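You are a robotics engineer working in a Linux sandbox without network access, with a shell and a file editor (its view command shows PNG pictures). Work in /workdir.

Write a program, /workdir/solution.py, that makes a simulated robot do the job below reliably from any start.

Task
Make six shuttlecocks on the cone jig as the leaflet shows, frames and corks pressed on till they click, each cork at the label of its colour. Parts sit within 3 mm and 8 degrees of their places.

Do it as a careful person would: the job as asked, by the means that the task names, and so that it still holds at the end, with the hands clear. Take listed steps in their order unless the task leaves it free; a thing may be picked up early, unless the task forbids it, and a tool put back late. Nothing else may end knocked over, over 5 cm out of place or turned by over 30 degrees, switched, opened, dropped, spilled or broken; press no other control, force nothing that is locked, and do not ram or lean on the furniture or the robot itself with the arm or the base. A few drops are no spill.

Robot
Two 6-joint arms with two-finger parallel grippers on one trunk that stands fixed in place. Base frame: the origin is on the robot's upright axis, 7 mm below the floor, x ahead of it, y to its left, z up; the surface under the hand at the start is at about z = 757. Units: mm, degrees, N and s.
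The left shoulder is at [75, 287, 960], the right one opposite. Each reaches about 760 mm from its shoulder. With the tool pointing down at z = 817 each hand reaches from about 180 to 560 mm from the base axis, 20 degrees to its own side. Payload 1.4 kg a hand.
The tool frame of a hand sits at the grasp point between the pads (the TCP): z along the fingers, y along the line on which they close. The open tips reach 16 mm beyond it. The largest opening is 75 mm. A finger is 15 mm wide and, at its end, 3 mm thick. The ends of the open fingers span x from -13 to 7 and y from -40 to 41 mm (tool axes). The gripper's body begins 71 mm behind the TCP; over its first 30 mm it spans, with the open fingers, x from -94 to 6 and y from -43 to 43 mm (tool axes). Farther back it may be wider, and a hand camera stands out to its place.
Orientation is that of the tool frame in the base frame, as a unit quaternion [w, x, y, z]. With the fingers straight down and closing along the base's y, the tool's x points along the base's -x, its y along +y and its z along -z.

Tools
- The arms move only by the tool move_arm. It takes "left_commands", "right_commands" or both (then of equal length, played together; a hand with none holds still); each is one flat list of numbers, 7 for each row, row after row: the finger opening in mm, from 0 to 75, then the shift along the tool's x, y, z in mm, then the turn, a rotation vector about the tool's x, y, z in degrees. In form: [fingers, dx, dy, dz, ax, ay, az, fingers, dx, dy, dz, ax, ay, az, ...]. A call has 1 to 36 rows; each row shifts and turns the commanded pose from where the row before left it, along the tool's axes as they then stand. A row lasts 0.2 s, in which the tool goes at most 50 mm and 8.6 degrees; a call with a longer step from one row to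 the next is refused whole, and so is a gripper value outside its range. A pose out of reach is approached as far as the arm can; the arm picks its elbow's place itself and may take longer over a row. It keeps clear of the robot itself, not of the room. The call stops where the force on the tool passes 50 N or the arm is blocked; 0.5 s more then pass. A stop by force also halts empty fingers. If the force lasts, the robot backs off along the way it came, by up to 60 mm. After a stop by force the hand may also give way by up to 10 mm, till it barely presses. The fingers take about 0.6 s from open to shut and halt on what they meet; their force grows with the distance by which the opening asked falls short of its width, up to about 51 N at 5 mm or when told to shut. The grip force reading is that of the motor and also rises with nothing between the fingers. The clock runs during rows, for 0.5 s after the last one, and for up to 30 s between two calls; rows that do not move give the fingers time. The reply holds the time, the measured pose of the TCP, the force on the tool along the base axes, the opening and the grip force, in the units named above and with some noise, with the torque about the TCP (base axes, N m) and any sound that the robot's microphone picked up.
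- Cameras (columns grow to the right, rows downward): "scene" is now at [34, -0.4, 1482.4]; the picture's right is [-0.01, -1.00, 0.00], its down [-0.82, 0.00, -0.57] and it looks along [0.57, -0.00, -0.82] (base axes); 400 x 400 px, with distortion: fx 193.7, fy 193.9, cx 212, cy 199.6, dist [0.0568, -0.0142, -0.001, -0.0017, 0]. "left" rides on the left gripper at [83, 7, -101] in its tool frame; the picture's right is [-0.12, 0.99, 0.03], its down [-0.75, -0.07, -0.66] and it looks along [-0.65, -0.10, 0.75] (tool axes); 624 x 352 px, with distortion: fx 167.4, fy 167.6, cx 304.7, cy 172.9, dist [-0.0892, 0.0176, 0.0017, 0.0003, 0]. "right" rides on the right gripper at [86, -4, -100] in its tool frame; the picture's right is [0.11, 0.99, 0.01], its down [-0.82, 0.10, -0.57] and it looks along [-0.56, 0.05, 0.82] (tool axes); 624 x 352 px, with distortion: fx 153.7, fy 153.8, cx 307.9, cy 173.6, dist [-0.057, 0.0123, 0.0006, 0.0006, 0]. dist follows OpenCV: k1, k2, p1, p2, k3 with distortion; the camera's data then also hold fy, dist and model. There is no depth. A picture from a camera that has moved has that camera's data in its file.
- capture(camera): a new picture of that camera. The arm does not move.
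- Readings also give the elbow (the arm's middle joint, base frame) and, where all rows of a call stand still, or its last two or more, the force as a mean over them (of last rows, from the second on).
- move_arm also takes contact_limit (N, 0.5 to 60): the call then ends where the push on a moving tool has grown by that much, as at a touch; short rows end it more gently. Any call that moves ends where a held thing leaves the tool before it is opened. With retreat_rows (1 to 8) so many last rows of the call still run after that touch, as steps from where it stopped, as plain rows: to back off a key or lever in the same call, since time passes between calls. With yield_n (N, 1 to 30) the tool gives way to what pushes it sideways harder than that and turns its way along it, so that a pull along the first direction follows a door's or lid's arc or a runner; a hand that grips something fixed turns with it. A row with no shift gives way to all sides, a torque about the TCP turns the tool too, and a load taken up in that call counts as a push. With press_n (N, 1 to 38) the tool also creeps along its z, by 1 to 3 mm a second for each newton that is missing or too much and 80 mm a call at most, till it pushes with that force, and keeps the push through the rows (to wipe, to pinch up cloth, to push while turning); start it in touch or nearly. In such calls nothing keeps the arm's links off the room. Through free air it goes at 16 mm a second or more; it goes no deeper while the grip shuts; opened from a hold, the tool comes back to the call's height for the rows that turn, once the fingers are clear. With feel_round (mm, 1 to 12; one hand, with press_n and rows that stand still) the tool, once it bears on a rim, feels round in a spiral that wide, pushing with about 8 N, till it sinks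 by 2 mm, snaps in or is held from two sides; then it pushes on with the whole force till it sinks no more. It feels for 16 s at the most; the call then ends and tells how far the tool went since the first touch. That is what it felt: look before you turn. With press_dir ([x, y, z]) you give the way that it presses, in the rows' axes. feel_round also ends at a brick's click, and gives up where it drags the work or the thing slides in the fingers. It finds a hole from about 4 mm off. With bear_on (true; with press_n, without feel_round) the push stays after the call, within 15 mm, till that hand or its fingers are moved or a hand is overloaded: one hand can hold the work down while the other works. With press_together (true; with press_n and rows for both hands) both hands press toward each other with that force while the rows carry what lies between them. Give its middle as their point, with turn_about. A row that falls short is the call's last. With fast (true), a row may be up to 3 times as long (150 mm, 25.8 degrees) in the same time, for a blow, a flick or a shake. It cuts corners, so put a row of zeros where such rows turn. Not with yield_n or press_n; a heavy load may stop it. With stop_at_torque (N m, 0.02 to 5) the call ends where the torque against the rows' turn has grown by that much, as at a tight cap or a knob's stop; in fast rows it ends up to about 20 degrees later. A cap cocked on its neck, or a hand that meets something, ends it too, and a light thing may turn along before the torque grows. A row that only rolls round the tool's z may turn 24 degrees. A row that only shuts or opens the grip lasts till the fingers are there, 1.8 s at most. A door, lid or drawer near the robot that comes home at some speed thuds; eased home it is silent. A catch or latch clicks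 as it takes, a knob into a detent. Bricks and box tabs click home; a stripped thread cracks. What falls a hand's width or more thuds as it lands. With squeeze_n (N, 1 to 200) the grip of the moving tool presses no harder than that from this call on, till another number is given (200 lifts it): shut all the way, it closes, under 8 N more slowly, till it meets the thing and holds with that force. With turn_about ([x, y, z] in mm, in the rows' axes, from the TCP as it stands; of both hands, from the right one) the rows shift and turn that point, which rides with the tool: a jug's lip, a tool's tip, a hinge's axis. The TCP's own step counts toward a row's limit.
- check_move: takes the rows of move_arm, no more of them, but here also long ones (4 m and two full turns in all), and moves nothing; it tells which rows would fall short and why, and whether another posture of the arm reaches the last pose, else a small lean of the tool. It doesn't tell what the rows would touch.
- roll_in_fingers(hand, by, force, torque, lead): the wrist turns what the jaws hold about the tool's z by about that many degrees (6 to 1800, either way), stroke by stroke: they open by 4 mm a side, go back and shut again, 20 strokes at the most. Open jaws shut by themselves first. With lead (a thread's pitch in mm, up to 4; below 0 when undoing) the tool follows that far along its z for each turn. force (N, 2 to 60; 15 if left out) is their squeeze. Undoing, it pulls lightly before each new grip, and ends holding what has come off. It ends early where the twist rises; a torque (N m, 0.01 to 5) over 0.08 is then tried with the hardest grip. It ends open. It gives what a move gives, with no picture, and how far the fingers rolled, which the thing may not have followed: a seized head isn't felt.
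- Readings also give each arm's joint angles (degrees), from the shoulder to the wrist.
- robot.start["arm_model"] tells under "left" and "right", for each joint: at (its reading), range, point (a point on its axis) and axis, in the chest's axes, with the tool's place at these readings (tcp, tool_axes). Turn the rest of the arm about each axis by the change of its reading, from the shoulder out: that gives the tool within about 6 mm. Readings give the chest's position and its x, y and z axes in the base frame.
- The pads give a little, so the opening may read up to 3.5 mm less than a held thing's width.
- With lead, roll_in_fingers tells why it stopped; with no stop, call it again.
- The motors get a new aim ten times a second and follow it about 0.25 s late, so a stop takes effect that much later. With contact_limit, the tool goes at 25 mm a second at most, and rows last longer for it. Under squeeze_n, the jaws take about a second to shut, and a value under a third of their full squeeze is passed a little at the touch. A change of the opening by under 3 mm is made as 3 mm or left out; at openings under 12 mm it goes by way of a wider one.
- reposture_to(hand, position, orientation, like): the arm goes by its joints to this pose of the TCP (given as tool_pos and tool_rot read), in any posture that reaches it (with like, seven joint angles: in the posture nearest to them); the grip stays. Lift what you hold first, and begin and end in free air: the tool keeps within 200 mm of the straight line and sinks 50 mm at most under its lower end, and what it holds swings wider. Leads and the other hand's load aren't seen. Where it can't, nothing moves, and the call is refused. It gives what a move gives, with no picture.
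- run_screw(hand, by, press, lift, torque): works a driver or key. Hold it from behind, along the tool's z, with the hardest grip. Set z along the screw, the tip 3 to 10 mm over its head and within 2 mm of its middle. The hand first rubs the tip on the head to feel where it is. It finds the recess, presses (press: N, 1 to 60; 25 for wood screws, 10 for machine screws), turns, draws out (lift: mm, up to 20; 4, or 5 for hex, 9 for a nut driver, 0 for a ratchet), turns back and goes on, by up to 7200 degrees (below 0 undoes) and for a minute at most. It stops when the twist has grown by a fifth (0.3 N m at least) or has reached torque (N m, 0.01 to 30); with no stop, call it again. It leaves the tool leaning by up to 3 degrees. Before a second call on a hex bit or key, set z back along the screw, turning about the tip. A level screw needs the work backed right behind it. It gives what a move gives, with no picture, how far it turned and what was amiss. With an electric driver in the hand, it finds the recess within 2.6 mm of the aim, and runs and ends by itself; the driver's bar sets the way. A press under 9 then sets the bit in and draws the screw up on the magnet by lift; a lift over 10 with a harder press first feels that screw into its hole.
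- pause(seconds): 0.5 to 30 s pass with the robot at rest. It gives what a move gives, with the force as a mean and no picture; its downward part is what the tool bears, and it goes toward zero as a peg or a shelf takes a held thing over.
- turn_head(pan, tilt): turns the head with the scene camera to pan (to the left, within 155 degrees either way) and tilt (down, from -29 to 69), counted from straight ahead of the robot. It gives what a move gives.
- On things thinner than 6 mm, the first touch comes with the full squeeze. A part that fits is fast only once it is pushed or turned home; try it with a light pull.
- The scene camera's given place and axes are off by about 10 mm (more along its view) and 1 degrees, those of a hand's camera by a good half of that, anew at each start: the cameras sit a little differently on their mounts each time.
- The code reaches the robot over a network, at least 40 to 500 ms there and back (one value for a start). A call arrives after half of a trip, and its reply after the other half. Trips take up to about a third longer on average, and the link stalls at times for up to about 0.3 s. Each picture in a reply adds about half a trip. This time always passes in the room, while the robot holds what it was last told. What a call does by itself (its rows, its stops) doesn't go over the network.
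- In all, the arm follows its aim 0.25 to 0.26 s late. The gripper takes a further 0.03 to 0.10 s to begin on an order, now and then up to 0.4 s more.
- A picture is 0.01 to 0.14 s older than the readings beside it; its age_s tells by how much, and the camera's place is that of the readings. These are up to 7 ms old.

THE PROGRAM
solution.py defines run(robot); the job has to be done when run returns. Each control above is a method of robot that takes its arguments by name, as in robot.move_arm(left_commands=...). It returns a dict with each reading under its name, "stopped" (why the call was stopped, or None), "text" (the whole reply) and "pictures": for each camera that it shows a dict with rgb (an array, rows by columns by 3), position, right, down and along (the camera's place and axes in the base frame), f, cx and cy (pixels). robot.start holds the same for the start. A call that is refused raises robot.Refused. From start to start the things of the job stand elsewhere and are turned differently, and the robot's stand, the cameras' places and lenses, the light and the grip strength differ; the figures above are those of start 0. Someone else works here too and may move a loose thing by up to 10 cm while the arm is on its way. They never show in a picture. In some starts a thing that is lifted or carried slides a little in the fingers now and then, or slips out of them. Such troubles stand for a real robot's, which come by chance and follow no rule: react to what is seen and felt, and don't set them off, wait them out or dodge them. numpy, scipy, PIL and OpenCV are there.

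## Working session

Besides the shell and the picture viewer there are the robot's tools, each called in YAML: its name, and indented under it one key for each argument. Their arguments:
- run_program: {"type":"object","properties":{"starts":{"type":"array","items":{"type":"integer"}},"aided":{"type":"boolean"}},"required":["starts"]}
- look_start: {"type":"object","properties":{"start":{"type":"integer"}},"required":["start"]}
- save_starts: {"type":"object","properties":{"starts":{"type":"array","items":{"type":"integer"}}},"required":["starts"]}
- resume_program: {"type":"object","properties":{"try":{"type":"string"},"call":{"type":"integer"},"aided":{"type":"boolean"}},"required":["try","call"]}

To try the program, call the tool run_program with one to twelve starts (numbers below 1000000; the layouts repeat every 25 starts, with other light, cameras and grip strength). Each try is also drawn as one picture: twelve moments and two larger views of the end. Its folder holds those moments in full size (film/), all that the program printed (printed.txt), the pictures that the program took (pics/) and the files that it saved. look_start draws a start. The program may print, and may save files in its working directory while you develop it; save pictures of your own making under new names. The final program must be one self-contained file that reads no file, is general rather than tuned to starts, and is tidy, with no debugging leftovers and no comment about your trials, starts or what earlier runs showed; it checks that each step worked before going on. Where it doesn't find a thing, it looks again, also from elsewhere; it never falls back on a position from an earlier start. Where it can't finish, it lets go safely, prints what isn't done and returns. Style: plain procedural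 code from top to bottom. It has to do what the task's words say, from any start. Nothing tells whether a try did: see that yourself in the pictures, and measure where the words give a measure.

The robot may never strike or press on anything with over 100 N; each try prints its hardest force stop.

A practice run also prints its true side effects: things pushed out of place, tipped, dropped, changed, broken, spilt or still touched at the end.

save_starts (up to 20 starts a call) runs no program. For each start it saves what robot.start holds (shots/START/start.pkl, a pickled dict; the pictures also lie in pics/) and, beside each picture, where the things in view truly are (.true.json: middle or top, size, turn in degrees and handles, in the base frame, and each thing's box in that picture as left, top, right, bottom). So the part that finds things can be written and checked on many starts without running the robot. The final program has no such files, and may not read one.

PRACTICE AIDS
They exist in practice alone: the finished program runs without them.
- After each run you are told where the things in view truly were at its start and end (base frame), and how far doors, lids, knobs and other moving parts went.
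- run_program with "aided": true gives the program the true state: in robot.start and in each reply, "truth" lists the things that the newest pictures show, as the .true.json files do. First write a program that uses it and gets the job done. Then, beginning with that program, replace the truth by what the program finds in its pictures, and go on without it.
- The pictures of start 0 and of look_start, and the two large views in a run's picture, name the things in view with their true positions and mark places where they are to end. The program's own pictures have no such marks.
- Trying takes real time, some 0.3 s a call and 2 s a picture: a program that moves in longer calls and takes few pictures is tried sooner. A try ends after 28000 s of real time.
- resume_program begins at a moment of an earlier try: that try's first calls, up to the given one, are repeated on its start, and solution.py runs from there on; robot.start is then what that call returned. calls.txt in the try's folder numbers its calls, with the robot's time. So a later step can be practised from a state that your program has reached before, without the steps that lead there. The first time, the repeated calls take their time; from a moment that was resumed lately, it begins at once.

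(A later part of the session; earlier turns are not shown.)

```bash
cd /workdir && cat src/p8_job.py
```

```text
# ---------------------------------------------------------------- looking around

def rest_pose(hand):
    *place, tilt = OUTLOOKS[S.outlook][2][hand]
    return np.array(place, float), tool_axes(bearing(hand, np.array(place)), tilt)


def off_by(hand, pose):
    return tool_pose(hand)[0] - pose[0]


def travel(hand, goal, fine=True):
    """Takes a hand to a pose, with the other one out of its way; tells whether it got there."""
    if S.busy != hand:
        park()
    S.busy = hand
    if S.astray[hand]:  # the robot's commanded pose is in doubt; in free air it equals the readings
        move(hand, *route(hand, rest_pose(hand)), step=25., fine=True)
        S.aim[hand], S.astray[hand] = read_pose(hand, S.reply), False
    poses = route(hand, goal)
    move(hand, poses[0], step=25.)
    move(hand, *poses, fine=fine)
    return length(off_by(hand, goal)) < 20


def park():
    if S.busy:
        travel(S.busy, rest_pose(S.busy), fine=False)
        S.busy = None


def look(hand):
    """Takes a picture with a hand's camera and brings the map and the held part up to date."""
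    view = capture(hand)
    free = free_pixels(view)
    if S.held:
        follow_held(view, free)
    agreed = observe(view, free)
    if len(agreed) < 2: say('FEW MARKS', len(agreed), bool(S.held))
    return agreed


def held_in_camera(hand):
    """The held part's shape, and its centre and axes in the frame of the hand's camera."""
    held, (place, axes) = S.held, mount_of(hand, S.x[ARM[hand]][MOUNT])
    mark = held.foot + MARK[held.part.kind] * S.x[SCALE] * held.axes[:, 2]
    return shape_of(held.part.kind), (mark - place) @ axes, axes.T @ held.axes


def follow_held(view, free):
    """Notes how far the held part has slid along the fingers, and masks it in the picture."""
    held, outward = S.held, mount_of(view.camera, S.x[ARM[view.camera]][MOUNT])[1][2]
    slide = max(np.arange(-3, 10, .25), key=lambda slide: (
        likeness_to(held.imprint, view, (held.slid + slide) * outward) - max(.02 * slide, -.08 * slide)))
    if abs(slide) > .6:
        say('SLID', slide)
        held.slid += slide
        held.foot[2] += slide
    hide(free, outline(view.lens, *held_in_camera(view.camera)))


def measure_held(hand):
    """Corrects the place of a part that has just been gripped, and notes how it looks there."""
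    view, held = capture(hand), S.held
    shape, centre, axes = held_in_camera(hand)
    match = fit(view, free_pixels(view), shape, centre, axes, 2)
    clear = held.part.kind == 'cork' or unit(centre) @ axes[:, 2] < -.17
    if clear and match and match.score > .15 and length(match.centre - centre) < 3:
        spread = axes @ np.diag([1., .5, .3]) ** 2 @ axes.T
        noise = .2 ** 2 * np.eye(3) + np.outer(centre, centre)
        change = spread @ np.linalg.solve(spread + noise, match.centre - centre)
        held.foot += mount_of(hand, S.x[ARM[hand]][MOUNT])[1] @ change
        say('  held', match.score, change @ axes)
    else:
        say('HELD UNFIT', match and match.score, match and (match.centre - centre) @ axes)
    held.imprint = take_imprint(view, *held_in_camera(hand))


def take_outlook(number):
    """Turns the head and moves both waiting hands as one of the outlooks says."""
    park()
    S.outlook = number % len(OUTLOOKS)
    for hand in HANDS:
        move(hand, rest_pose(hand))
    S.reply = S.robot.turn_head(pan=OUTLOOKS[S.outlook][0], tilt=OUTLOOKS[S.outlook][1])


def overview():
    """Brings the list of loose parts up to date with the head camera, both arms out of its view."""
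    def near(place, others):
        return any(length((place - other)[:2]) < 14 for other in others)

    def pale_spots():
        return [(kind, place) for likeness, kind, place in spot_parts(view, whiteness(view))
                if likeness > .55 and inland(place).min() > 8 and place[0] < 860 and place[1] > -700]

    park()
    view = capture('scene')
    observe(view)
    spots = pale_spots()
    if len(spots) > sum(len(KINDS) - seat.level for seat in S.seats) + 3:  # the leaflet may have been moved
        say('SURROUNDINGS', len(spots))
        find_surroundings(view)
        spots = pale_spots()
    S.parts = [part for part in S.parts if near(part_place(S.x, part), [place for _, place in spots])]
    S.strays = [stray for stray in S.strays if near(stray, [place for _, place in spots])]
    for kind, place in spots:
        if len(S.parts) < MOST_PARTS - 1 and not near(place, [part_place(S.x, part) for part in S.parts] + S.strays):
            enter(new_part(kind), place, 30.)
    observe(view)
    say('overview', [sum(part.kind == kind for part in S.parts) for kind in KINDS], len(S.strays))
    S.stale = False


def calibrate(hand):
    """Measures an arm's errors with its camera; tells whether that saw the jig where it is mapped."""
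    views, S.busy = [], hand
    for x, y, z, tilt, swing in CALIBRATION_POSES:
        place = np.array([x, y * SIDE[hand], z], float)
        move(hand, (place, tool_axes(bearing(hand, place) + swing * SIDE[hand], tilt)))
        views.append(capture(hand))
    S.x[ARM[hand]][MOUNT] = find_mount(hand, views)
    counts = [sum(not mark.part for mark in observe(view)) for view in views]
    say('  calibrated' if sum(counts) > 19 else 'CALIBRATED', hand, counts)
    park()
    return sum(counts) >= 10


def survey(outlook):
    """Maps the table afresh, from the head and from each hand; tells whether the map is sound."""
    clear_map()
    take_outlook(outlook)
    view = capture('scene')
    if not find_jig(view):
        return False
    observe(view)
    find_surroundings(view)
    overview()
    if not all(calibrate(hand) for hand in HANDS):
        return False
    find_surroundings(view)
    overview()
    return {colour_of(hue) for hue in S.label_hues.values()} == set(COLOURS)


def visit(hand, part, tilt, yaw):
    """Brings the open hand over a part and looks at it; tells whether it stands there."""
    S.opening[hand] = OPEN_WIDTH['crown'] * S.x[SCALE]
    if not travel(hand, viewing_pose(hand, part, tilt, yaw)):
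        part.failures += 1
        return False
    view = capture(hand)
    S.P[part.spot, part.spot] += 4 * np.eye(2)
    observe(view)
    if part.base or identify(view, part):
        part.misses, part.known = 0, True
        return True
    say('NOT THERE', part.kind, S.x[part.spot])
    forget(part)
    S.strays.append(part_place(S.x, part))
    S.stale = S.amiss = True
    return False


def inspect(part):
    """Has a close look at a part whose kind, colour or place is in doubt."""
    picks = ways_to_part(part)
    part.misses, part.known = 0, True
    if picks:
        hand, tilt = min(picks, key=picks.get)
        if visit(hand, part, tilt, picks[hand, tilt][1]):
            look(hand)


def check_seats(seats):
    """Makes sure of what is on these cones, with further looks where a picture leaves a doubt."""
    view = capture(S.busy or 'left')
    observe(view)
    for seat in seats:
        levels = [level_seen(view, seat)]
        for hand, pose in viewpoints(seat_place(S.x, seat, 0.))[:2]:
            if levels[-1] != seat.level:
                S.opening[hand] = 75.
                travel(hand, pose)
                view = capture(hand)
                observe(view)
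                levels.append(level_seen(view, seat))
        seat.seen = max([level for level in levels[::-1] if level is not None], key=levels.count, default=None)
        say('  seen' if len(seats) > 1 and seat.seen == seat.level or levels == [seat.level] else 'SEEN', seat.row, seat.column, seat.level, levels)
        if seat.level and seat.seen == 0:
            seat.level, seat.failures, S.stale = 0, seat.failures + 1, True


def sights_of(place):
    """Looks down on a place from three sides; gives the edges in the pictures that the map lacks."""
    sights, S.opening = [], dict.fromkeys(HANDS, 75.)
    for hand, pose in ground_viewpoints(place)[:3]:
        travel(hand, pose)
        view = capture(hand)
        observe(view)
        sights.append(unmapped_edges(view))
    return sights


# ---------------------------------------------------------------- handling the parts

def holding(hand):
    return S.reply[hand + '_opening'] > .6 * S.held.width


def straddle(hand, part, tilt, yaw):
    """Lowers the open fingers on both sides of a part; tells whether they got there."""
    def grip():
        return grip_pose(hand, part.kind, part_place(S.x, part), tilt, yaw)

    for _ in range(4):
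        arrived = move(hand, raised(grip(), 20. if part.kind == 'cork' else 13.), step=10., fine=True)
        look(hand)
        if not arrived or part.misses > 1 and not part.failures:
            return False
        if not part.misses and length(off_by(hand, grip())[:2]) < 1.5:
            break
    camera_clear = camera_height(hand, grip()) > 1
    if camera_clear and part.kind == 'frame':
        sink(hand, grip())
    elif camera_clear and part.kind == 'cork' and not part.base:
        touch_down(hand, grip(), TIP_CORNER)
    else:
        command(hand, glide(hand, as_read(hand, *grip())[0] - S.aim[hand][0]) + [as_read(hand, *grip())])
        for _ in range(3):
            if abs(off_by(hand, grip())[2]) > 1:
                move(hand, grip(), fine=True)
    say('pick', part.kind, hand, tilt, part_place(S.x, part)[:2], 'off', off_by(hand, grip()))
    return off_by(hand, grip())[2] < 3


def pick(hand, part, tilt, yaw):
    """Grips a standing part and lifts it a little; tells whether the hand has it."""
    kind, scale, colour = part.kind, S.x[SCALE], colour_of(part.hue)
    if not visit(hand, part, tilt, yaw) or (part.kind, colour_of(part.hue)) != (kind, colour):
        return False
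    S.opening[hand], above = OPEN_WIDTH[kind] * scale, tool_pose(hand)
    around = straddle(hand, part, tilt, yaw) and colour_of(part.hue) == colour
    place, axes = shut(hand, SQUEEZE[kind]) if around else tool_pose(hand)
    width = S.reply[hand + '_opening']
    if abs(width - GRIP_WIDTH[kind] * scale) > 2.5:
        say('BAD WIDTH', width, around)
        set_opening(hand, max(OPEN_WIDTH[kind] * scale, min(width + 8, 75.)))
        move(hand, above, step=10.)
        loosen(part.spot, 5.)
        part.failures += 1
        return False
    forget(part)
    carry = rot([0, 0, -np.radians(yaw_of(axes))]) @ axes
    S.held = SimpleNamespace(part=part, width=width, foot=(part_place(S.x, part) - place) @ axes * [1, 0, 1],
                             slid=0., axes=carry.T, carry=carry)
    measure_held(hand)
    move(hand, raised((place, axes), 25.), step=10.)
    return True


def carry_pose(foot, yaw):
    """The tool's pose that has the held part upright with its foot at a place."""
    axes = rot([0, 0, np.radians(yaw)]) @ S.held.carry
    return foot - axes @ S.held.foot, axes


def let_go(hand):
    """Opens the hand and rises straight off the part."""
    held, S.held = S.held, None
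    set_opening(hand, np.clip(held.width + 14, max(OPEN_WIDTH[held.part.kind], 36.) * S.x[SCALE], 75))
    pose = tool_pose(hand)
    move(hand, raised(pose, 18.), aloft(hand, pose[0] + 35 * UP, yaw_of(pose[1]), tilt_of(pose[1])), step=12.)


def lose_held(hand):
    say('LOST', S.held.part.kind, S.reply['stopped'])
    S.stale = S.amiss = True
    let_go(hand)


def set_down(hand, spots):
    """Stands the held part on the table, at the first of these places where it gets down."""
    part = S.held.part
    for foot, yaw in spots:
        if holding(hand) and travel(hand, carry_pose(foot + 25 * UP, yaw)) and holding(hand):
            look(hand)
            move(hand, carry_pose(foot + 9 * UP, yaw), step=10., fine=True)
            touch_down(hand, carry_pose(foot - UP, yaw), S.held.foot)
            say('  lowered', off_by(hand, carry_pose(foot, yaw)))
            if off_by(hand, carry_pose(foot, yaw))[2] < 8:
                break
    if not holding(hand):
        return lose_held(hand)
    place, axes = tool_pose(hand)
    enter(part, place + axes @ S.held.foot, 3.)
    let_go(hand)
    look(hand)
    S.stale = S.stale or part.misses > 0
    say('set down', foot, not part.misses)


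def home_pose(seat, yaw):
    return carry_pose(seat_place(S.x, seat, SEATED[S.held.part.kind]), yaw)


def peck(hand, seat, yaw, aside):
    """Lowers the held part lightly onto its seat; gives its height over where it belongs."""
    perched = PERCHED[S.held.part.kind] * S.x[SCALE]
    look(hand)
    for _ in range(3):
        place, axes = home_pose(seat, yaw)
        move(hand, (place + aside + (perched + 4.5) * UP, axes), step=8., fine=True)
        look(hand)
        if length((off_by(hand, home_pose(seat, yaw)) - aside)[:2]) < .9:
            break
    place, axes = home_pose(seat, yaw)
    say('  hover', off_by(hand, (place, axes)) @ rot([0, 0, np.radians(yaw)]))
    touch_down(hand, (place + aside + (perched - 2) * UP, axes), S.held.foot)
    return off_by(hand, (place, axes))[2] / S.x[SCALE]


def press(hand):
    """Pushes the held part straight down, harder and harder; tells whether it clicked."""
    q, start = read_joints(hand, S.reply), tool_pose(hand)
    down = strain(hand, q, S.held.foot, -UP)
    outward = strain(hand, q, S.held.foot, rot([0, 0, q[0]])[:, 0])
    for force in PRESS_FORCES:
        lean = max(force * down[3] - WRIST_STRAIN, 0) / -outward[3]
        pushed = command(hand, [forward(hand, q + force * down + lean * outward)] * 3, step=12.)
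        if not pushed or S.clicks > 0 or length(off_by(hand, start)) > 7 + .6 * force:
            break
    say('  press', force, S.clicks > 0, off_by(hand, start), S.reply.get(hand + '_mean force'), lean, S.reply['stopped'])
    if pushed:
        command(hand, [forward(hand, q + share * (force * down + lean * outward)) for share in (.75, .5, .25, 0, 0)])
    return S.clicks > 0


def insert(hand, seat, yaw):
    """Tries places around a seat till the held part sinks in, and presses it home."""
    kind, heights, presses, S.clicks = S.held.part.kind, [], 0, 0
    above = raised(home_pose(seat, yaw), 44. if kind == 'crown' else 24.)
    for ahead, left in PECKS:
        blocked = len(heights) > 2 and min(heights) > PERCHED[kind] + 4
        if blocked or presses == 3 or not holding(hand):
            break
        if (not heights or S.astray[hand]) and not (travel(hand, above) and holding(hand)):
            break
        heights.append(peck(hand, seat, yaw, rot([0, 0, np.radians(yaw)]) @ [ahead, left, 0]))
        say('  peck', len(heights) - 1, off_by(hand, home_pose(seat, yaw)) @ rot([0, 0, np.radians(yaw)]) / S.x[SCALE])
        limit = max(ENTERED[kind] + .25 * len(heights[1:4]), min(max(heights) - 2.4, PERCHED[kind]))
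        if holding(hand) and (S.clicks or heights[-1] < limit):
            if kind == 'crown' or press(hand):
                return True
            presses += 1
            move(hand, raised(home_pose(seat, yaw), 16.), step=8., fine=True)
    return False


def fit_part(hand, seat, yaw):
    """Puts the held part on a seat, or else back on the table."""
    part = S.held.part
    if insert(hand, seat, yaw):
        seat.level += 1
        let_go(hand)
        say('fitted', part.kind, seat.row, seat.column)
    elif holding(hand):
        seat.failures += 1
        origin, grip = part_place(S.x, part), (hand, tilt_of(S.held.carry))
        set_down(hand, free_spots(part, origin, grip, grip) + [(origin, yaw)])
    else:
        lose_held(hand)
    check_seats([seat])


def refit(seat):
    """Takes up a part that has fallen onto its seat, and fits it properly."""
    part, drops = new_part(KINDS[seat.level]), ways_to_seat(seat)
    part.hue = unit(S.label_hues[seat.column]) * (part.kind == 'cork')
    say('REFIT', part.kind)
    if drops:
        hand, tilt = min(drops, key=drops.get)
        enter(part, seat_place(S.x, seat, 0.), 1., SEATED[part.kind] + LOOSE[part.kind])
        if pick(hand, part, tilt, drops[hand, tilt][1]):
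            return fit_part(hand, seat, drops[hand, tilt][1])
        forget(part)
    seat.failures += 1
    check_seats([seat])


def relay(part, picks, next_grip):
    """Moves a part to a place where it can be taken with another hand or tilt."""
    origin = part_place(S.x, part)
    part.failures += part.relays > 1
    for hand, tilt in sorted(picks, key=picks.get)[:4]:
        spots = (free_spots(part, origin, (hand, tilt), next_grip)
                 or free_spots(part, origin, (hand, tilt), (next_grip[0], 24)))
        if spots:
            if pick(hand, part, tilt, picks[hand, tilt][1]):
                part.relays += 1
                set_down(hand, spots)
            return
    part.failures += 1


def take_fallen(part, fallen, grip):
    """Grips a fallen part and lifts it; tells whether the hand has it."""
    hand, above = grip.hand, drawn_back(grip.pose, 40.)
    look(hand)
    move(hand, above, step=10., fine=True)
    sink(hand, grip.pose)
    place, axes = shut(hand, SQUEEZE['crown'])
    width = S.reply[hand + '_opening']
    say('TAKE', hand, tilt_of(axes), yaw_of(axes) - bearing(hand, place), axes[2, 1], grip.tilt, width, off_by(hand, grip.pose))
    if width < .6 * GRIP_WIDTH[part.kind]:
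        set_opening(hand, grip.opening)
        move(hand, above, step=10.)
        return False
    foot = fallen.place - MARK[part.kind] * S.x[SCALE] * fallen.axes[:, 2]
    S.held = SimpleNamespace(part=part, width=width, foot=(foot - place) @ axes, slid=0.,
                             axes=axes.T @ fallen.axes, carry=tool_axes(0, grip.tilt))
    S.held.imprint = take_imprint(capture(hand), *held_in_camera(hand))
    move(hand, raised((place, axes), 50.), step=10.)
    return True


def stand_up(fallen):
    """Sets a fallen part down on a bare place of the table, as nearly upright as one grip allows."""
    kind, part = fallen.kind, new_part(fallen.kind)
    S.strays = [stray for stray in S.strays if length((stray - fallen.place)[:2]) > 60]
    grips = [grip for height, width in WAISTS[kind] for grip in grips_at(fallen, height, width)]
    for grip in sorted(grips, key=lambda grip: grip.cost)[:3]:
        grip.tilt, spots = landing(part, fallen.place, grip)
        S.opening[grip.hand] = grip.opening
        if spots and travel(grip.hand, drawn_back(grip.pose, 40.)):
            if take_fallen(part, fallen, grip):
                axis = S.held.carry @ S.held.axes[:, 2]
                rise = max(depth_of(kind, axis) - MARK[kind] * S.x[SCALE] * axis[2],
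                           hand_depth(grip.hand, S.held.carry, grip.opening) + S.held.carry[2] @ S.held.foot)
                set_down(grip.hand, [(foot + rise * UP, yaw) for foot, yaw in spots])
            return True
    say('NO GRIP')
    return False


def rescue(kind):
    """Looks for a fallen part at the unexplained spots and on the jig; tells whether it tackled one."""
    areas = [(stray, 30) for stray in S.strays] + [(on_jig(S.x, [-11., y, 0]), 120) for y in (70, -70)]
    for place, reach in areas:
        fallen = find_fallen(sights_of(place), kind, place, reach)
        say('FALLEN?', kind, fallen.score, fallen.place, fallen.axes[:, 2] * 100)
        if fallen.score > .3 and length((fallen.place - place)[:2]) > 30:
            fallen = find_fallen(sights_of(fallen.place), kind, fallen.place, 30)
            say('FALLEN', kind, fallen.score, fallen.place, fallen.axes[:, 2] * 100)
        if fallen.score > (.37 if kind == 'cork' else .44) and stand_up(fallen):
            return True
    return False


def in_doubt(part):
    """Whether a part has to be looked at closely before any plan is made with it."""
    level = KINDS.index(part.kind)
    surplus = sum(other.kind == part.kind for other in S.parts) > sum(seat.level <= level for seat in S.seats)
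    return part.misses > 4 or not part.known and (surplus or part.kind == 'cork' and not colour_of(part.hue))


def bring(part, seat, picks, drops):
    """Fits a part if one grip serves for taking and fitting it; else prepares the way for that."""
    direct = direct_ways(part, picks, drops)
    neighbours = [other for other in S.parts if 0 < length(S.x[other.spot] - S.x[part.spot]) < 130]
    if direct:
        hand, tilt = min(direct, key=direct.get)
        if pick(hand, part, tilt, picks[hand, tilt][1]):
            fit_part(hand, seat, drops[hand, tilt][1])
    elif not drops:
        seat.failures += 1
    elif picks:
        relay(part, picks, min(drops, key=drops.get))
    else:
        say('NO WAY', part.kind, S.x[part.spot])
        part.failures += 1
        if neighbours:
            nearest = min(neighbours, key=lambda other: length(S.x[other.spot] - S.x[part.spot]))
            relay(nearest, ways_to_part(nearest), min(drops, key=drops.get))


def fit_all(kind):
    """Does one step of the leaflet: fits a part of this kind on every cone that is ready for it."""
    searches = rescues = 0
    for _ in range(60):
        seats = [seat for seat in S.seats if seat.level == KINDS.index(kind) and seat.failures < 3]
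        if not seats:
            break
        occupied = [seat for seat in seats if seat.seen == seat.level + 1]
        if occupied:
            refit(occupied[0])
            continue
        if S.stale or any(part.misses > 4 for part in S.parts):
            say('OVERVIEW', S.stale, [(part.kind, part.misses, S.x[part.spot]) for part in S.parts if part.misses > 4])
            overview()
        doubtful = [part for part in S.parts if in_doubt(part)]
        unknown = [part for part in S.parts if not part.known]
        usable = [part for part in S.parts if part.kind == kind and part.failures < 4]
        if S.amiss and not doubtful and len(usable) < len(seats) and rescues < 8:
            S.amiss, S.stale, rescues = rescue(kind), True, rescues + 1
            continue
        choice = None if doubtful else choose(usable, seats)
        if choice:
            bring(*choice)
        elif doubtful or unknown and searches:
            part = max(doubtful or unknown, key=lambda part: part.misses - part.sightings)
            say('INSPECT', part.kind, S.x[part.spot], part.misses, len(doubtful))
            inspect(part)
        elif searches < len(OUTLOOKS):
            say('SEARCH', kind)
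            searches, S.strays, S.stale, S.amiss = searches + 1, [], True, not searches
            take_outlook(S.outlook + 1)
        else:
            break


def report():
    for seat in S.seats:
        cone = 'the %s cone at the %s label' % ('far' if seat.row > 0 else 'near', colour_of(S.label_hues[seat.column]))
        if seat.level < len(KINDS):
            print('Not done: %s lacks its %s.' % (cone, ', '.join(KINDS[seat.level:])))
        elif seat.seen != seat.level:
            print('Not sure: no upright cork is to be seen on %s.' % cone)


def run(robot):
    begin(robot)
    if not any(survey(outlook) for outlook in range(len(OUTLOOKS))):
        print('Not done: the cone jig was not found.')
        return
    for _ in range(2):
        for kind in KINDS:
            fit_all(kind)
        check_seats(S.seats)
        if all(seat.level == len(KINDS) for seat in S.seats):
            break
    park()
    report()
```

```bash
cd /workdir && cat src/p1_head.py src/p6_move.py
```

```text
"""Builds six shuttlecocks on the cone jig: all crowns, then all frames, then all corks.

The arms' readings are off by millimetres and degrees, so every picture is matched with drawn
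models of the parts, and a Kalman filter keeps both a map of the table and the arms' errors.
Places are in the table frame: x and y as in the base frame, z = 0 on the table top.
Lengths are in mm. Sizes of the work are nominal and get multiplied by the estimated scale.
"""
from itertools import combinations, product
from types import SimpleNamespace

import cv2
import numpy as np
from scipy import ndimage
from scipy.optimize import linear_sum_assignment, minimize
from scipy.spatial.transform import Rotation

HANDS = ('left', 'right')
SIDE = {'left': 1, 'right': -1}
KINDS = ('crown', 'frame', 'cork')
COLOURS = ('red', 'green', 'blue')
UP = np.array([0., 0., 1.])

# Bodies of revolution, drawn from the bottom up. A layer is (form, lower radius, lower height,
# upper radius, upper height, brightness of its side, brightness of its top).
LAYERS = {
    'crown': [('skirt', 31.3, 2.8, 21.5, 27.9, .6, .6), ('drum', 20.9, 27.9, 20.9, 36.6, .7, 1.),
              ('drum', 16.7, 36.6, 16.7, 39.9, .8, 1.), ('well', 11.9, 32.5, 11.9, 39.9, .5, 0.)],
    'frame': [('ring', 19.8, 0., 19.8, 2.8, 1.1, 1.1), ('ribs', 19., 2.5, 12.3, 34., .25, .25),
              ('skirt', 13.6, 27.5, 12.3, 34.5, .55, .55), ('drum', 12.4, 34., 12.3, 34.5, .7, .8),
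              ('drum', 5.55, 34.5, 5.55, 40.6, .65, .8)],
    'cork': [('drum', 13.35, .05, 13.35, 5.85, -.05, .6), ('dome', 13.08, 5.85, 13.08, 9.83, .9, .9)],
    'cone': [('skirt', 26.8, .3, 15.65, 28.6, .15, .15), ('drum', 15.65, 28.6, 15.65, 33.6, .1, .7)],
    'label': [('label', 37., 0., 37., 0., 1., .7)],
}
MARK = {'crown': 37., 'frame': 20., 'cork': 12., 'cone': 33.6, 'label': 0.}  # height measured
RADIUS = {'crown': 32., 'frame': 20., 'cork': 13.5}
HEIGHT = {'crown': 40., 'frame': 40.6, 'cork': 23.}
RING_BORE = 17.6
LABEL_HALF = (11.15, 34.85)
TEXT_HALF = (6.9, 30.6)

# The jig, from the middle of its six cones.
PLATE_TOP = 12.4
PLATE_MIDDLE = np.array([-11., 0.])
PLATE_HALF = np.array([106., 149.])
CONE_ROWS = (45., -45.)
CONE_COLUMNS = (95., 0., -95.)
LABEL_ROW = -97.5
SEATED = {'cone': PLATE_TOP, 'crown': 14.2, 'frame': 50.6, 'cork': 85.7}  # height of each foot when home
LOOSE = {'crown': 0., 'frame': 2., 'cork': 3.}  # higher by this when it merely lies on its seat
ENTERED = {'crown': 2.9, 'frame': 3.2, 'cork': 3.3}  # at most this much higher before the press
PERCHED = {'crown': 5.2, 'frame': 4.6, 'cork': 5.6}  # higher by this when it stands on the rim

LEAFLET_LEAN = np.radians(27)
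WALL_GAP = 6.  # from the table's left edge

# Ways to look over the table: the head's pan and tilt, and x, y, z and tilt of the waiting hands.
OUTLOOKS = ((0, 58, {'left': (260, 320, 310, 25), 'right': (260, -400, 310, 25)}),
            (-12, 52, {'left': (330, 330, 400, 50), 'right': (170, -530, 330, 25)}),
            (10, 63, {'left': (220, 325, 320, 28), 'right': (240, -520, 400, 45)}))

# Poses from which the left hand looks at the jig, mirrored for the right one: x, y, z, tilt, swing.
CALIBRATION_POSES = ((400, 250, 210, 10, -15), (420, 100, 170, 10, 0), (330, 150, 130, 20, 25), (430, 300, 130, 5, -20))

# The arms.
SHOULDER_HEIGHT = 960.
UPPER_ARM = 264.
FOREARM = np.array([245., 0., 60.])
STRAIGHT_ELBOW = np.arctan2(FOREARM[2], FOREARM[0])
WRIST = 74.
WRIST_TO_TCP = np.array([-44., 0., -166.3])
FLIP = np.diag([-1., 1., -1.])
JOINT_LIMITS = np.radians([140, 113, 156, 84, 80, 110])  # for poses at which work is done
JOINT_ENDS = np.radians([146, 116, 172, 87, 86, 116])
STIFFNESS = np.array([75., 72., 72., 9.3, 9.3, 9.3]) * 1000  # N mm per radian
TRIM_LIMIT = .15  # radians; the most by which a joint makes up for an error of the arm's base
FRICTION = np.radians([.12, .5, .25, .15, .15, .15])
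SHIVER = np.radians([.35, .75, -.7, .45, .45, .4])

# Gripping: crowns by the collar, frames by the peg with the tips on the hub, and corks by their
# straight side with the tips on the table.
TIP_CORNER = np.array([7., 0., 15.3])
TIP_HEIGHT = {'crown': 29.3, 'frame': 34.5, 'cork': 0.}
TIP_RISE = {'crown': 3., 'frame': 0., 'cork': 12.}  # how much higher the tips still get a hold
SQUEEZE = {'crown': 20., 'frame': 200., 'cork': 200.}
GRIP_WIDTH = {'crown': 41., 'frame': 10.1, 'cork': 25.5}
OPEN_WIDTH = {'crown': 57., 'frame': 17.5, 'cork': 41.}
RELAY_COST = 8.  # of setting a part down on the way, in the units of best_yaw
PECKS = ((0, 0), (0, 0), (1.4, 0), (-1.4, 0), (.7, 1.2), (-.7, -1.2), (-.7, 1.2), (.7, -1.2), (2.8, 0), (-2.8, 0),
         (2.1, 1.2), (-2.1, -1.2), (-2.1, 1.2), (2.1, -1.2))
PRESS_FORCES = (5., 10., 14., 18., 21., 24., 27., 30., 33., 36., 39.)
WRIST_STRAIN = .3  # radians; not far beyond this the arm counts as blocked

# Parts that have fallen: the leans at which they come to rest, each with a step for its headings,
# the tool's tilts for setting them down, and the heights for gripping them, each with their width there.
LEANS = ((0, 360), (20, 45), (40, 24), (106, 15), (145, 24), (180, 360))
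TILT_RANGE = (-36, 52)
TOPPLES = {'crown': 42, 'frame': 30, 'cork': 30}  # a part that is let go with more lean falls over
WAISTS = {'crown': ((35., 42.), (20., 60.)), 'frame': ((34., 26.), (12., 39.)), 'cork': ((11., 26.),)}

# Outline of the two fingers as the hand camera sees it: tool x, distance from the pad, tool z.
FINGERS = np.array([
    [[3.3, 25.3, -68.2], [5.6, 23.8, -50.6], [6.3, 7.5, -12.6], [5.8, 2.9, 15.], [4.5, .7, 17.],
     [-8., -.1, 13.4], [-49.7, 2.1, -35.6]],
    [[6.2, 25.2, -60.6], [6.4, 25., -54.5], [6.3, 7.5, -12.4], [6.2, 2.6, 15.], [4.9, .4, 16.],
     [-7., -.1, 13.9], [-52.9, 2.2, -40.5]]])

# Layout of the filter's state, and of each arm's share of it.
SCALE = 0
TABLE = 1
JIG = slice(2, 5)
SCENE = slice(5, 11)
ARM = {'left': slice(11, 38), 'right': slice(38, 65)}
FIRST_SPOT = 65
MOST_PARTS = 24
BASE, JOINTS, SAG, MOUNT, PLAY = (slice(0, 6), slice(6, 12), slice(12, 15), slice(15, 21),
                                  slice(21, 27))

S = SimpleNamespace()  # what is known so far in this run


def rot(vector):
    return cv2.Rodrigues(np.asarray(vector, float))[0]


def turn_of(matrix):
    return Rotation.from_matrix(matrix).as_rotvec()


def length(vector):
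    return float(np.linalg.norm(vector))


def unit(vector):
    return vector / (length(vector) + 1e-12)


def blur(image, sigma):
    return cv2.GaussianBlur(image, (0, 0), sigma, borderType=cv2.BORDER_REPLICATE)


def disc_kernel(radius):
    return cv2.getStructuringElement(cv2.MORPH_ELLIPSE, (2 * radius + 1, 2 * radius + 1))


# ---------------------------------------------------------------- moving

def steps_through(start, aims, step):
    """Poses on straight lines through aims, no more than a row of a move apart."""
    poses = [start]
    for goal, goal_axes in aims:
        place, axes = poses[-1]
        turn = turn_of(axes.T @ goal_axes)
        count = int(max(length(goal - place) / step, np.degrees(length(turn)) / 8)) + 1
        poses += [(place + share * (goal - place), axes @ rot(share * turn))
                  for share in np.arange(1, count + 1) / count]
    return poses[1:]


def within_range(hand, pose):
    """The pose, or what is left of it where a joint comes to its end."""
    q = inverse(hand, *pose)[0]
    return pose if np.all(np.abs(q) < JOINT_ENDS) else forward(hand, np.clip(q, -JOINT_ENDS, JOINT_ENDS))


def command(hand, aims, step=40., **options):
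    """Leads the commanded pose through aims in the base frame; tells whether it got there."""
    aims = [within_range(hand, pose) for pose in steps_through(S.aim[hand], aims, step)]
    rows, (place, axes) = [], S.aim[hand]
    for goal, goal_axes in steps_through(S.aim[hand], aims, step):
        shift = np.round((goal - place) @ axes, 1)  # the robot rounds rows like this
        turn = np.round(np.degrees(turn_of(axes.T @ goal_axes)), 2)
        rows.append([S.opening[hand], *shift, *turn])
        place, axes = place + axes @ shift, axes @ rot(np.radians(turn))
    S.aim[hand] = place, axes
    for first in range(0, len(rows), 36):
        numbers = np.ravel(rows[first:first + 36]).tolist()
        try:
            S.reply = S.robot.move_arm(**{hand + '_commands': numbers}, **options)
        except S.robot.Refused:
            S.reply = dict(S.reply, stopped='refused', text='')
        S.clicks += any(sound in S.reply['text'].partition('heard')[2] for sound in ('snap', 'click'))
        if S.reply['stopped'] or 'out of reach' in S.reply['text']:
            S.aim[hand], S.astray[hand] = read_pose(hand, S.reply), True
            return False
    return True


def shiver(hand, q, count=14):
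    """A dying shake about the joint angles q, which takes the friction's slack out of the joints."""
    return [forward(hand, q + SHIVER * (-1) ** i * share) for i, share in enumerate(np.linspace(1, 0, count))]


def move(hand, *poses, step=40., fine=False):
    """Moves through poses in the table frame, in free air; tells whether nothing held it back."""
    aims = [as_read(hand, *pose) for pose in poses]
    arrived = command(hand, aims + (shiver(hand, inverse(hand, *aims[-1])[0]) if fine else aims[-1:]), step)
    if fine:
        (place, axes), (read_place, read_axes) = S.aim[hand], read_pose(hand, S.reply)
        if length(read_place - place) > 9:
            say('HELD BACK', read_place - place)
            S.astray[hand] = True
            return False
        gain = np.clip(length(read_place - place) / 8, .4, 1)
        S.aim[hand] = place + gain * (read_place - place), rot(gain * turn_of(read_axes @ axes.T)) @ axes
    return arrived


def glide(hand, way):
    """Aims that shift the tool on a straight line, each joint led by what its friction holds back."""
    place, axes = S.aim[hand]
    shares = np.linspace(0, 1, int(length(way) / 2.5) + 2)
    angles = np.array([inverse(hand, place + share * way, axes)[0] for share in shares])
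    lead = FRICTION * np.tanh((angles[1] - angles[0]) / np.radians(.05))
    return [forward(hand, q + lead) for q in angles[1:]]


def strain(hand, q, point, force):
    """How far each soft joint has to be commanded past q to exert a force at a point of the tool."""
    place, axes = forward(hand, q)
    return force @ jacobian(hand, q, place + axes @ point)[:3] / STIFFNESS


def touch_down(hand, pose, point):
    """Lowers the tool toward a pose till a point of it rests lightly on what is there."""
    q = joints_for(hand, *pose)[0]
    resting = q + strain(hand, q, point, -1.1 * UP)
    command(hand, glide(hand, forward(hand, q)[0] - S.aim[hand][0]) + shiver(hand, resting, 10))


def sink(hand, pose):
    """Lowers the tool to a pose without a shake, which would make a light part under it walk away."""
    command(hand, glide(hand, as_read(hand, *pose)[0] - S.aim[hand][0]))
    for _ in range(3):
        short = tool_pose(hand)[0][2] - pose[0][2]
        if short > .4:
            command(hand, [raised(S.aim[hand], -short - .5)] * 2)


def set_opening(hand, opening, **options):
    S.opening[hand] = float(opening)
    command(hand, [S.aim[hand]] * 3, **options)


def shut(hand, squeeze):
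    """Closes the fingers gently, and only then squeezes; gives the pose at which they took hold."""
    set_opening(hand, 0., squeeze_n=10.)
    pose = tool_pose(hand)
    set_opening(hand, 0., squeeze_n=squeeze)
    return pose
```

```bash
cd /workdir && cat src/p7_plan.py; cat rr.sh nn.sh all.sh ed.py
```

```text
# ---------------------------------------------------------------- planning

def raised(pose, height):
    return pose[0] + height * UP, pose[1]


def tilt_of(axes):
    return np.degrees(np.arctan2(-axes[2, 0], -axes[2, 2]))


def yaw_of(axes):
    return np.degrees(np.arctan2(-axes[0, 1], axes[1, 1]))


def stack_top(seat):
    if not seat.level:
        return PLATE_TOP + MARK['cone']
    return SEATED[KINDS[seat.level - 1]] + HEIGHT[KINDS[seat.level - 1]]


def posts(ignore=()):
    """What stands on the table and the jig, as rows of x, y, foot radius, top radius, height."""
    rows = [[*S.x[part.spot], RADIUS[part.kind], max(.62 * RADIUS[part.kind], 11.), HEIGHT[part.kind]]
            for part in S.parts if not any(part is other for other in ignore)]
    rows += [[*seat_place(S.x, seat, 0.)[:2], 35., 18., stack_top(seat)] for seat in S.seats
             if not any(seat is other for other in ignore)]
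    rows += [[*place[:2], 35., 30., 60.] for place in S.strays]
    return np.array(rows) * np.r_[1, 1, [S.x[SCALE]] * 3]


def off_leaflet(points):
    if not S.leaflet:
        return np.inf
    behind, along, height = ((points - S.leaflet.foot) @ S.leaflet.axes).T
    return np.max([height * np.sin(LEAFLET_LEAN) - behind * np.cos(LEAFLET_LEAN), behind - 220,
                   np.abs(along) - S.leaflet.half_width], 0) - 4


def room_around(points, ignore=()):
    """How far points are from the parts, the jig, the leaflet, the wall and the robot's deck."""
    x, y, z = points.T
    px, py, foot, top, height = posts(ignore).T[..., None]
    beside = np.hypot(x - px, y - py) - foot + (foot - top) * np.clip(z / height, 0, 1)
    gaps = [np.hypot(np.maximum(beside, 0), np.maximum(z - height, 0)).min(0)]
    on_plate = (points - on_jig(S.x, np.r_[PLATE_MIDDLE, 0])) @ rot([0, 0, S.x[JIG][2]])
    gaps.append((np.abs(on_plate) - np.r_[PLATE_HALF, PLATE_TOP] * S.x[SCALE]).max(1))
    gaps.append(inland(points)[:, 1] + WALL_GAP)
    gaps.append(np.maximum(x - 160, z - 100))
    return np.minimum(np.min(gaps, 0), off_leaflet(points))


def camera_ball(hand):
    place, axes = mount_of(hand, S.x[ARM[hand]][MOUNT])
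    return np.r_[place - 6 * axes[:, 2], 12.]


def hand_balls(hand, opening):
    """Balls that stand for the gripper and its camera: x, y, z in the tool frame, and radius."""
    finger = [(0, 1.5, 12, 2), (3, 4, -12, 4), (-28, 2, -12, 3), (-50, 3, -39, 3), (-4, 15, -52, 10)]
    body = [(x, 43, z, 2) for x in (-94, -44, 6) for z in (-71, -110, -160)]
    half = np.vstack([np.add(finger, [0, opening / 2, 0, 0]), body])
    camera = camera_ball(hand)
    return np.vstack([half, half * [1, -1, 1, 1], [(6, 0, -71, 2), (45, 0, -120, 12)],
                      camera + np.outer([-8, 0, 8], [0, 1, 0, 0])])


def hand_depth(hand, axes, opening):
    """How far the hand reaches under its TCP."""
    balls = hand_balls(hand, opening)
    return (balls[:, 3] - balls[:, :3] @ axes[2]).max()


def clearance(hand, pose, opening, ignore=()):
    balls = hand_balls(hand, opening)
    return (room_around(pose[0] + balls[:, :3] @ pose[1].T, ignore) - balls[:, 3]).min()


def grip_pose(hand, kind, foot, tilt, yaw):
    """The tool's pose for holding an upright part; higher if the camera would meet the table."""
    axes = tool_axes(yaw, tilt)
    ahead = np.interp(tilt, [0, 10, 20, 32, 45, 55], [7, 5, 3, 1.5, .3, -.5]) - (kind == 'frame')
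    tips = foot + TIP_HEIGHT[kind] * S.x[SCALE] * UP - ahead * rot([0, 0, np.radians(yaw)])[:, 0]
    pose = tips - axes @ TIP_CORNER, axes
    return raised(pose, np.clip(-camera_height(hand, pose), 0, TIP_RISE[kind] * S.x[SCALE]))


def camera_height(hand, pose):
    ball = camera_ball(hand)
    return pose[0][2] + pose[1][2] @ ball[:3] - ball[3]


def best_yaw(kind, foot, ignore, hand, tilt, sideways=False):
    """The cost and the yaw of the best way to hold a part here with this tilt."""
    best = np.inf, 0.
    for swing in (90, -90) if sideways else (0, 15, -15, 30, -30, 45, -45, 60, -60, 75, -75):
        cost = abs(swing) * (.03 + tilt / 300)
        if cost >= best[0]:
            break
        yaw = bearing(hand, foot) + swing
        pose = grip_pose(hand, kind, foot, tilt, yaw)
        spare = min(spare_reach(hand, *raised(pose, height)) for height in (0, 20))
        if spare < 2:
            if spare > -100 and not swing:
                break
            continue
        room = clearance(hand, pose, OPEN_WIDTH[kind] * S.x[SCALE], ignore)
        if room > 4 and camera_height(hand, pose) > -4:
            cost += .7 * max(16 - room, 0) + .25 * max(26 - spare, 0) + .7 * max(12 - spare, 0)
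            best = min(best, (cost, yaw))
    return best


def ways_to(kind, foot, ignore, most_tilt):
    """For each hand and tilt that can hold a part here: the cost and the yaw."""
    ways = {}
    for hand in HANDS:
        distance = length((foot - shoulder(hand))[:2])
        for tilt in range(12 if distance > 230 else 0, most_tilt + 1, 4):
            if distance < 520 + 4.5 * tilt:
                cost, yaw = best_yaw(kind, foot, ignore, hand, tilt)
                if cost < np.inf:
                    ways[hand, tilt] = cost + (tilt - 14) ** 2 / 60, yaw
    return ways


def ways_to_part(part):
    return ways_to(part.kind, part_place(S.x, part), [part], 60)


def ways_to_seat(seat):
    kind = KINDS[seat.level]
    ways = ways_to(kind, seat_place(S.x, seat, SEATED[kind]), [seat], 52)
    least = min((tilt for _, tilt in ways), default=0)
    return {key: way for key, way in ways.items() if key[1] <= max(32, least + 4)}


def direct_ways(part, picks, drops):
    """The costs of the grips that serve for taking and for fitting, unless two grips do much better."""
    costs = {key: picks[key][0] + drops[key][0] for key in picks if key in drops}
    return {key: cost for key, cost in costs.items()
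            if part.relays or cost < min(picks.values())[0] + 2 * min(drops.values())[0] + RELAY_COST}


def suits(part, seat):
    return part.kind != 'cork' or colour_of(part.hue) == colour_of(S.label_hues[seat.column])


def choose(parts, seats):
    """Shares the parts out to the seats; gives the first part, its seat, and the ways to both."""
    if not parts:
        return None
    picks, drops = [ways_to_part(part) for part in parts], [ways_to_seat(seat) for seat in seats]
    costs = np.full((len(parts), len(seats)), 1e4)
    for i, j in np.ndindex(costs.shape):
        if suits(parts[i], seats[j]):
            costs[i, j] = min(direct_ways(parts[i], picks[i], drops[j]).values(), default=60. if picks[i] else 300.)
            costs[i, j] += 100 * (parts[i].failures + seats[j].failures)
    i, j = min(zip(*linear_sum_assignment(costs)), key=lambda pair: costs[pair] - seats[pair[1]].row)
    return (parts[i], seats[j], picks[i], drops[j]) if costs[i, j] < 1e4 else None


def free_spots(part, near, grip, next_grip):
    """Bare places and yaws, best first, to set a part down with one hand and tilt for another to take."""
    grid = mesh(np.arange(260, 620, 20), np.arange(-420, 361, 20), 0.)
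    grid = grid[inland(grid).min(-1) > RADIUS[part.kind] + 35]
    room = room_around(grid + 5 * UP, [part]) - RADIUS[part.kind]
    awkward = sum(np.maximum(np.abs(np.linalg.norm((grid - shoulder(hand))[:, :2], axis=1) - 400) - 70, 0)
                  for hand, *_ in (grip, next_grip))
    costs = awkward / 8 + np.maximum(60 - room, 0) / 4 + np.linalg.norm(grid - near, axis=1) / 60
    options = []
    for index in [index for index in np.argsort(costs) if room[index] > 15][:120]:
        if len(options) > 2 and costs[index] > min(options)[0]:
            break
        (cost, yaw), (next_cost, _) = (best_yaw(part.kind, grid[index], [part], *way) for way in (grip, next_grip))
        if cost + next_cost < np.inf:
            options.append((costs[index] + cost + next_cost, index, yaw))
    return [(grid[index], yaw) for _, index, yaw in sorted(options)[:3]]


def drawn_back(pose, distance):
    return pose[0] - distance * pose[1][:, 2], pose[1]


def grips_at(fallen, height, width):
    """Grips round a fallen part at a height; their slant is the tilt that would hold the part upright."""
    (x, y, z), grips = fallen.axes[:, 2], []
    axes = leaning(np.degrees(np.arctan2(y, x)), np.degrees(np.arctan2(np.hypot(x, y), z)))
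    waist = fallen.place + (height - MARK[fallen.kind]) * S.x[SCALE] * axes[:, 2]
    waist[2] = max(waist[2], ground_under(waist[None])[0, 2] + 12)
    below = [seat for seat in S.seats if length((seat_place(S.x, seat, 0.) - waist)[:2]) < 25]
    for hand, spin, slant, gap in product(HANDS, range(0, 360, 15), range(-180, 180, 8), (16, 7)):
        turn, lean = axes @ tool_axes(spin, slant), abs(slant - np.clip(slant, *TILT_RANGE))
        pose = drawn_back((waist, turn), 9.)
        swing = abs((yaw_of(turn) - bearing(hand, waist) + 180) % 360 - 180)
        if turn[2, 2] > -.5 or swing > 105:
            continue
        opening = min((2 * RADIUS[fallen.kind] if abs(slant) > 110 else width) * S.x[SCALE] + gap, 75.)
        spare = min(spare_reach(hand, *drawn_back(pose, way)) for way in (0, 40))
        room = min(2 + 2 * (pose[0][2] - hand_depth(hand, turn, opening)),
                   *(clearance(hand, drawn_back(pose, way), opening, below) for way in (0, 20, 40)))
        if spare > 4 and room > -8:  # a finger may brush the feathers
            cost = (lean / 5 + 14 * (lean >= TOPPLES[fallen.kind]) + (abs(slant - 16) + swing) / 30
                    + 12 * abs(turn[2, 1]) - gap / 2 - height / 3
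                    + .7 * max(10 - room, 0) + 3 * max(2 - room, 0) + .25 * max(26 - spare, 0))
            grips.append(SimpleNamespace(hand=hand, pose=pose, opening=opening, slant=slant, cost=cost))
    return grips


def landing(part, near, grip):
    """The tilt and the spots for setting a fallen part on its foot, or else on its side for a better grip."""
    tilt = np.clip(grip.slant, *TILT_RANGE)
    if abs(grip.slant - tilt) < TOPPLES[part.kind]:
        return tilt, free_spots(part, near, (grip.hand, tilt), (grip.hand, 16))
    tilt = np.clip(grip.slant - 100 * np.sign(grip.slant), *TILT_RANGE)
    return tilt, free_spots(part, near, (grip.hand, tilt, grip.slant > 0), (grip.hand, 48, True))


def off_wall(hand, pose):
    """The pose, shifted sideways as far as it takes to keep the hand off the wall."""
    balls = hand_balls(hand, max(S.opening[hand], S.reply[hand + '_opening']))
    room = (inland(pose[0] + balls[:, :3] @ pose[1].T)[:, 1] - balls[:, 3]).min()
    return pose[0] + [0, min(room, 0), 0], pose[1]


def held_depth(axes):
    """How far the rim of the held part's foot reaches under the TCP."""
    return RADIUS[S.held.part.kind] * length(axes[:2] @ S.held.axes[:, 2]) - axes[2] @ S.held.foot


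def aloft(hand, place, yaw, tilt):
    """A pose over a place, high enough to pass over everything and leaning as its reach needs."""
    for lean in np.arange(tilt, max(tilt, 12) + 45, 3):
        axes = tool_axes(yaw, lean)
        below = max(18., -camera_height(hand, (np.zeros(3), axes)), held_depth(axes) if S.held else 0)
        pose = off_wall(hand, (np.r_[place[:2], max(place[2], posts()[:, 4].max() + below + 30)], axes))
        if spare_reach(hand, *pose) > 4:
            return pose
        if lean > max(tilt, 30):
            place = place + 10 * unit(np.r_[(shoulder(hand) - place)[:2], 0])
    return pose


def viewing_pose(hand, part, tilt, yaw):
    """A pose over a part's grip, drawn back as far as it takes to get all of the part into the picture."""
    foot, ahead = part_place(S.x, part), rot([0, 0, np.radians(yaw)])[:, 0]
    pose = grip_pose(hand, part.kind, foot, tilt, yaw)
    height = max(35., 75 - pose[0][2], HEIGHT[part.kind] + 45 - camera_height(hand, pose))
    (place, axes), step = raised(pose, height), -5 * ahead - (height - 35) / 8 * UP
    if spare_reach(hand, place, axes) < 5:
        place = place - 12 * rot([0, 0, np.radians(bearing(hand, place))])[:, 0]
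    eye, turn = mount_of(hand, S.x[ARM[hand]][MOUNT])
    for _ in range(5):
        rim = ((foot - (RADIUS[part.kind] + 4) * ahead - place) @ axes - eye) @ turn
        if in_picture(S.lens[hand], rim) or clearance(hand, (place + step, axes), S.opening[hand], [part]) < 6:
            break
        place = place + step
    return off_wall(hand, (place, axes))


def nearest_hands(place):
    return sorted(HANDS, key=lambda hand: length((place - shoulder(hand))[:2]))


def viewpoints(place):
    """Hands and poses from which a cone's stack can be seen well, the nearest hand first."""
    poses = [(hand, aloft(hand, place, bearing(hand, place) + swing, tilt))
             for hand in nearest_hands(place) for swing, tilt in ((0, 24), (25, 34), (-25, 44))]
    return [(hand, pose) for hand, pose in poses
            if spare_reach(hand, *pose) > 4 and clearance(hand, pose, 75.) > 12 and length((pose[0] - place)[:2]) < 60]


def ground_viewpoints(place):
    """Hands and poses from which the ground round a place can be seen, the nearest hand first."""
    poses = []
    for hand, swing in product(nearest_hands(place), (-35, 0, 35)):
        yaw = bearing(hand, place) + swing
        for tilt in range(16 if swing else 4, 50, 6):
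            pose = aloft(hand, np.r_[place[:2], 120.] - 2.6 * tilt * rot([0, 0, np.radians(yaw)])[:, 0], yaw, tilt)
            if tilt_of(pose[1]) < tilt + 1 and clearance(hand, pose, S.opening[hand]) > 5:
                poses.append((hand, pose))
                break
    return poses


def route(hand, goal):
    """Poses that lead up, over everything and round the leaflet, and down to the goal."""
    def polar(pose):
        swing = bearing(hand, pose[0])
        return np.array([length((pose[0] - shoulder(hand))[:2]), swing, pose[0][2],
                         (yaw_of(pose[1]) - swing + 180) % 360 - 180, tilt_of(pose[1])])

    def passing(point, back):
        radius, swing, height, yaw, tilt = point
        place = shoulder(hand) * [1, 1, 0] + rot([0, 0, np.radians(swing)]) @ [radius - back, 0, height]
        return aloft(hand, place, swing + yaw, tilt)

    def clear(place, axes):
        if S.held and off_leaflet(place + axes @ S.held.foot) < RADIUS[S.held.part.kind] + 15:
            return False
        return clearance(hand, (place, axes), 60.) > 12

    start, end = polar(tool_pose(hand)), polar(goal)
    points = np.linspace(start, end, int(max(np.abs(end - start) / [35, 4, 35, 6, 6])) + 2)
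    backs = [next(back for back in range(0, 900, 15) if point[0] - back < 350 or clear(*passing(point, back)))
             for point in points[1:-1]]
    backs = ndimage.maximum_filter1d([0, *backs, 0], 3)
    return [passing(start, 0), *map(passing, points, backs), passing(end, 0), goal]


#!/bin/bash
for d in /workdir/runs/$1*; do n=$(basename $d); echo "== $n"; /workdir/nn.sh $n ${2:-90} | grep -E "^[0-9]+ (FALLEN|TAKE|NO GRIP|LOST|NOT THERE|set down|HELD BACK|REACH|BAD|SEARCH|REFIT|STOP [^s]|NO WAY)" | sed -E 's/([0-9]{2,})\.[0-9]*/\1/g' | head -${3:-60} | paste -sd';' | sed 's/  */ /g'; done
#!/bin/bash
# unusual notes only
/workdir/n.sh $1 | sed "s/[][,()']//g; s/  */ /g" | grep -vE '^[0-9]+ (peck 0|lowered|FEW MARKS 1|OVERVIEW True *$|calibrated|seen|END|overview 6 6 6 0|hover|held|fitted|pick|press [0-9.]+ True|set down.*True)' | cut -c1-${2:-130}
#!/bin/bash
for d in /workdir/runs/$1_*; do n=$(basename $d); echo "== $n $(cat $d/printed.txt)"; /workdir/nn.sh $n ${2:-70} | paste -sd';' | sed 's/  */ /g'; done
def sub(f,a,b):
    f=__import__('glob').glob('/workdir/src/'+f+'*')[0] if f[0]=='p' else f
    s=open(f).read(); assert s.count(a)==1,(f,s.count(a),a); open(f,'w').write(s.replace(a,b))
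def cut(f,a,b,new):
    import glob; f=glob.glob('/workdir/src/'+f+'*')[0]; s=open(f).read(); i=s.index(a); j=s.index(b,i) if b else len(s); open(f,'w').write(s[:i]+new+s[j:])
```

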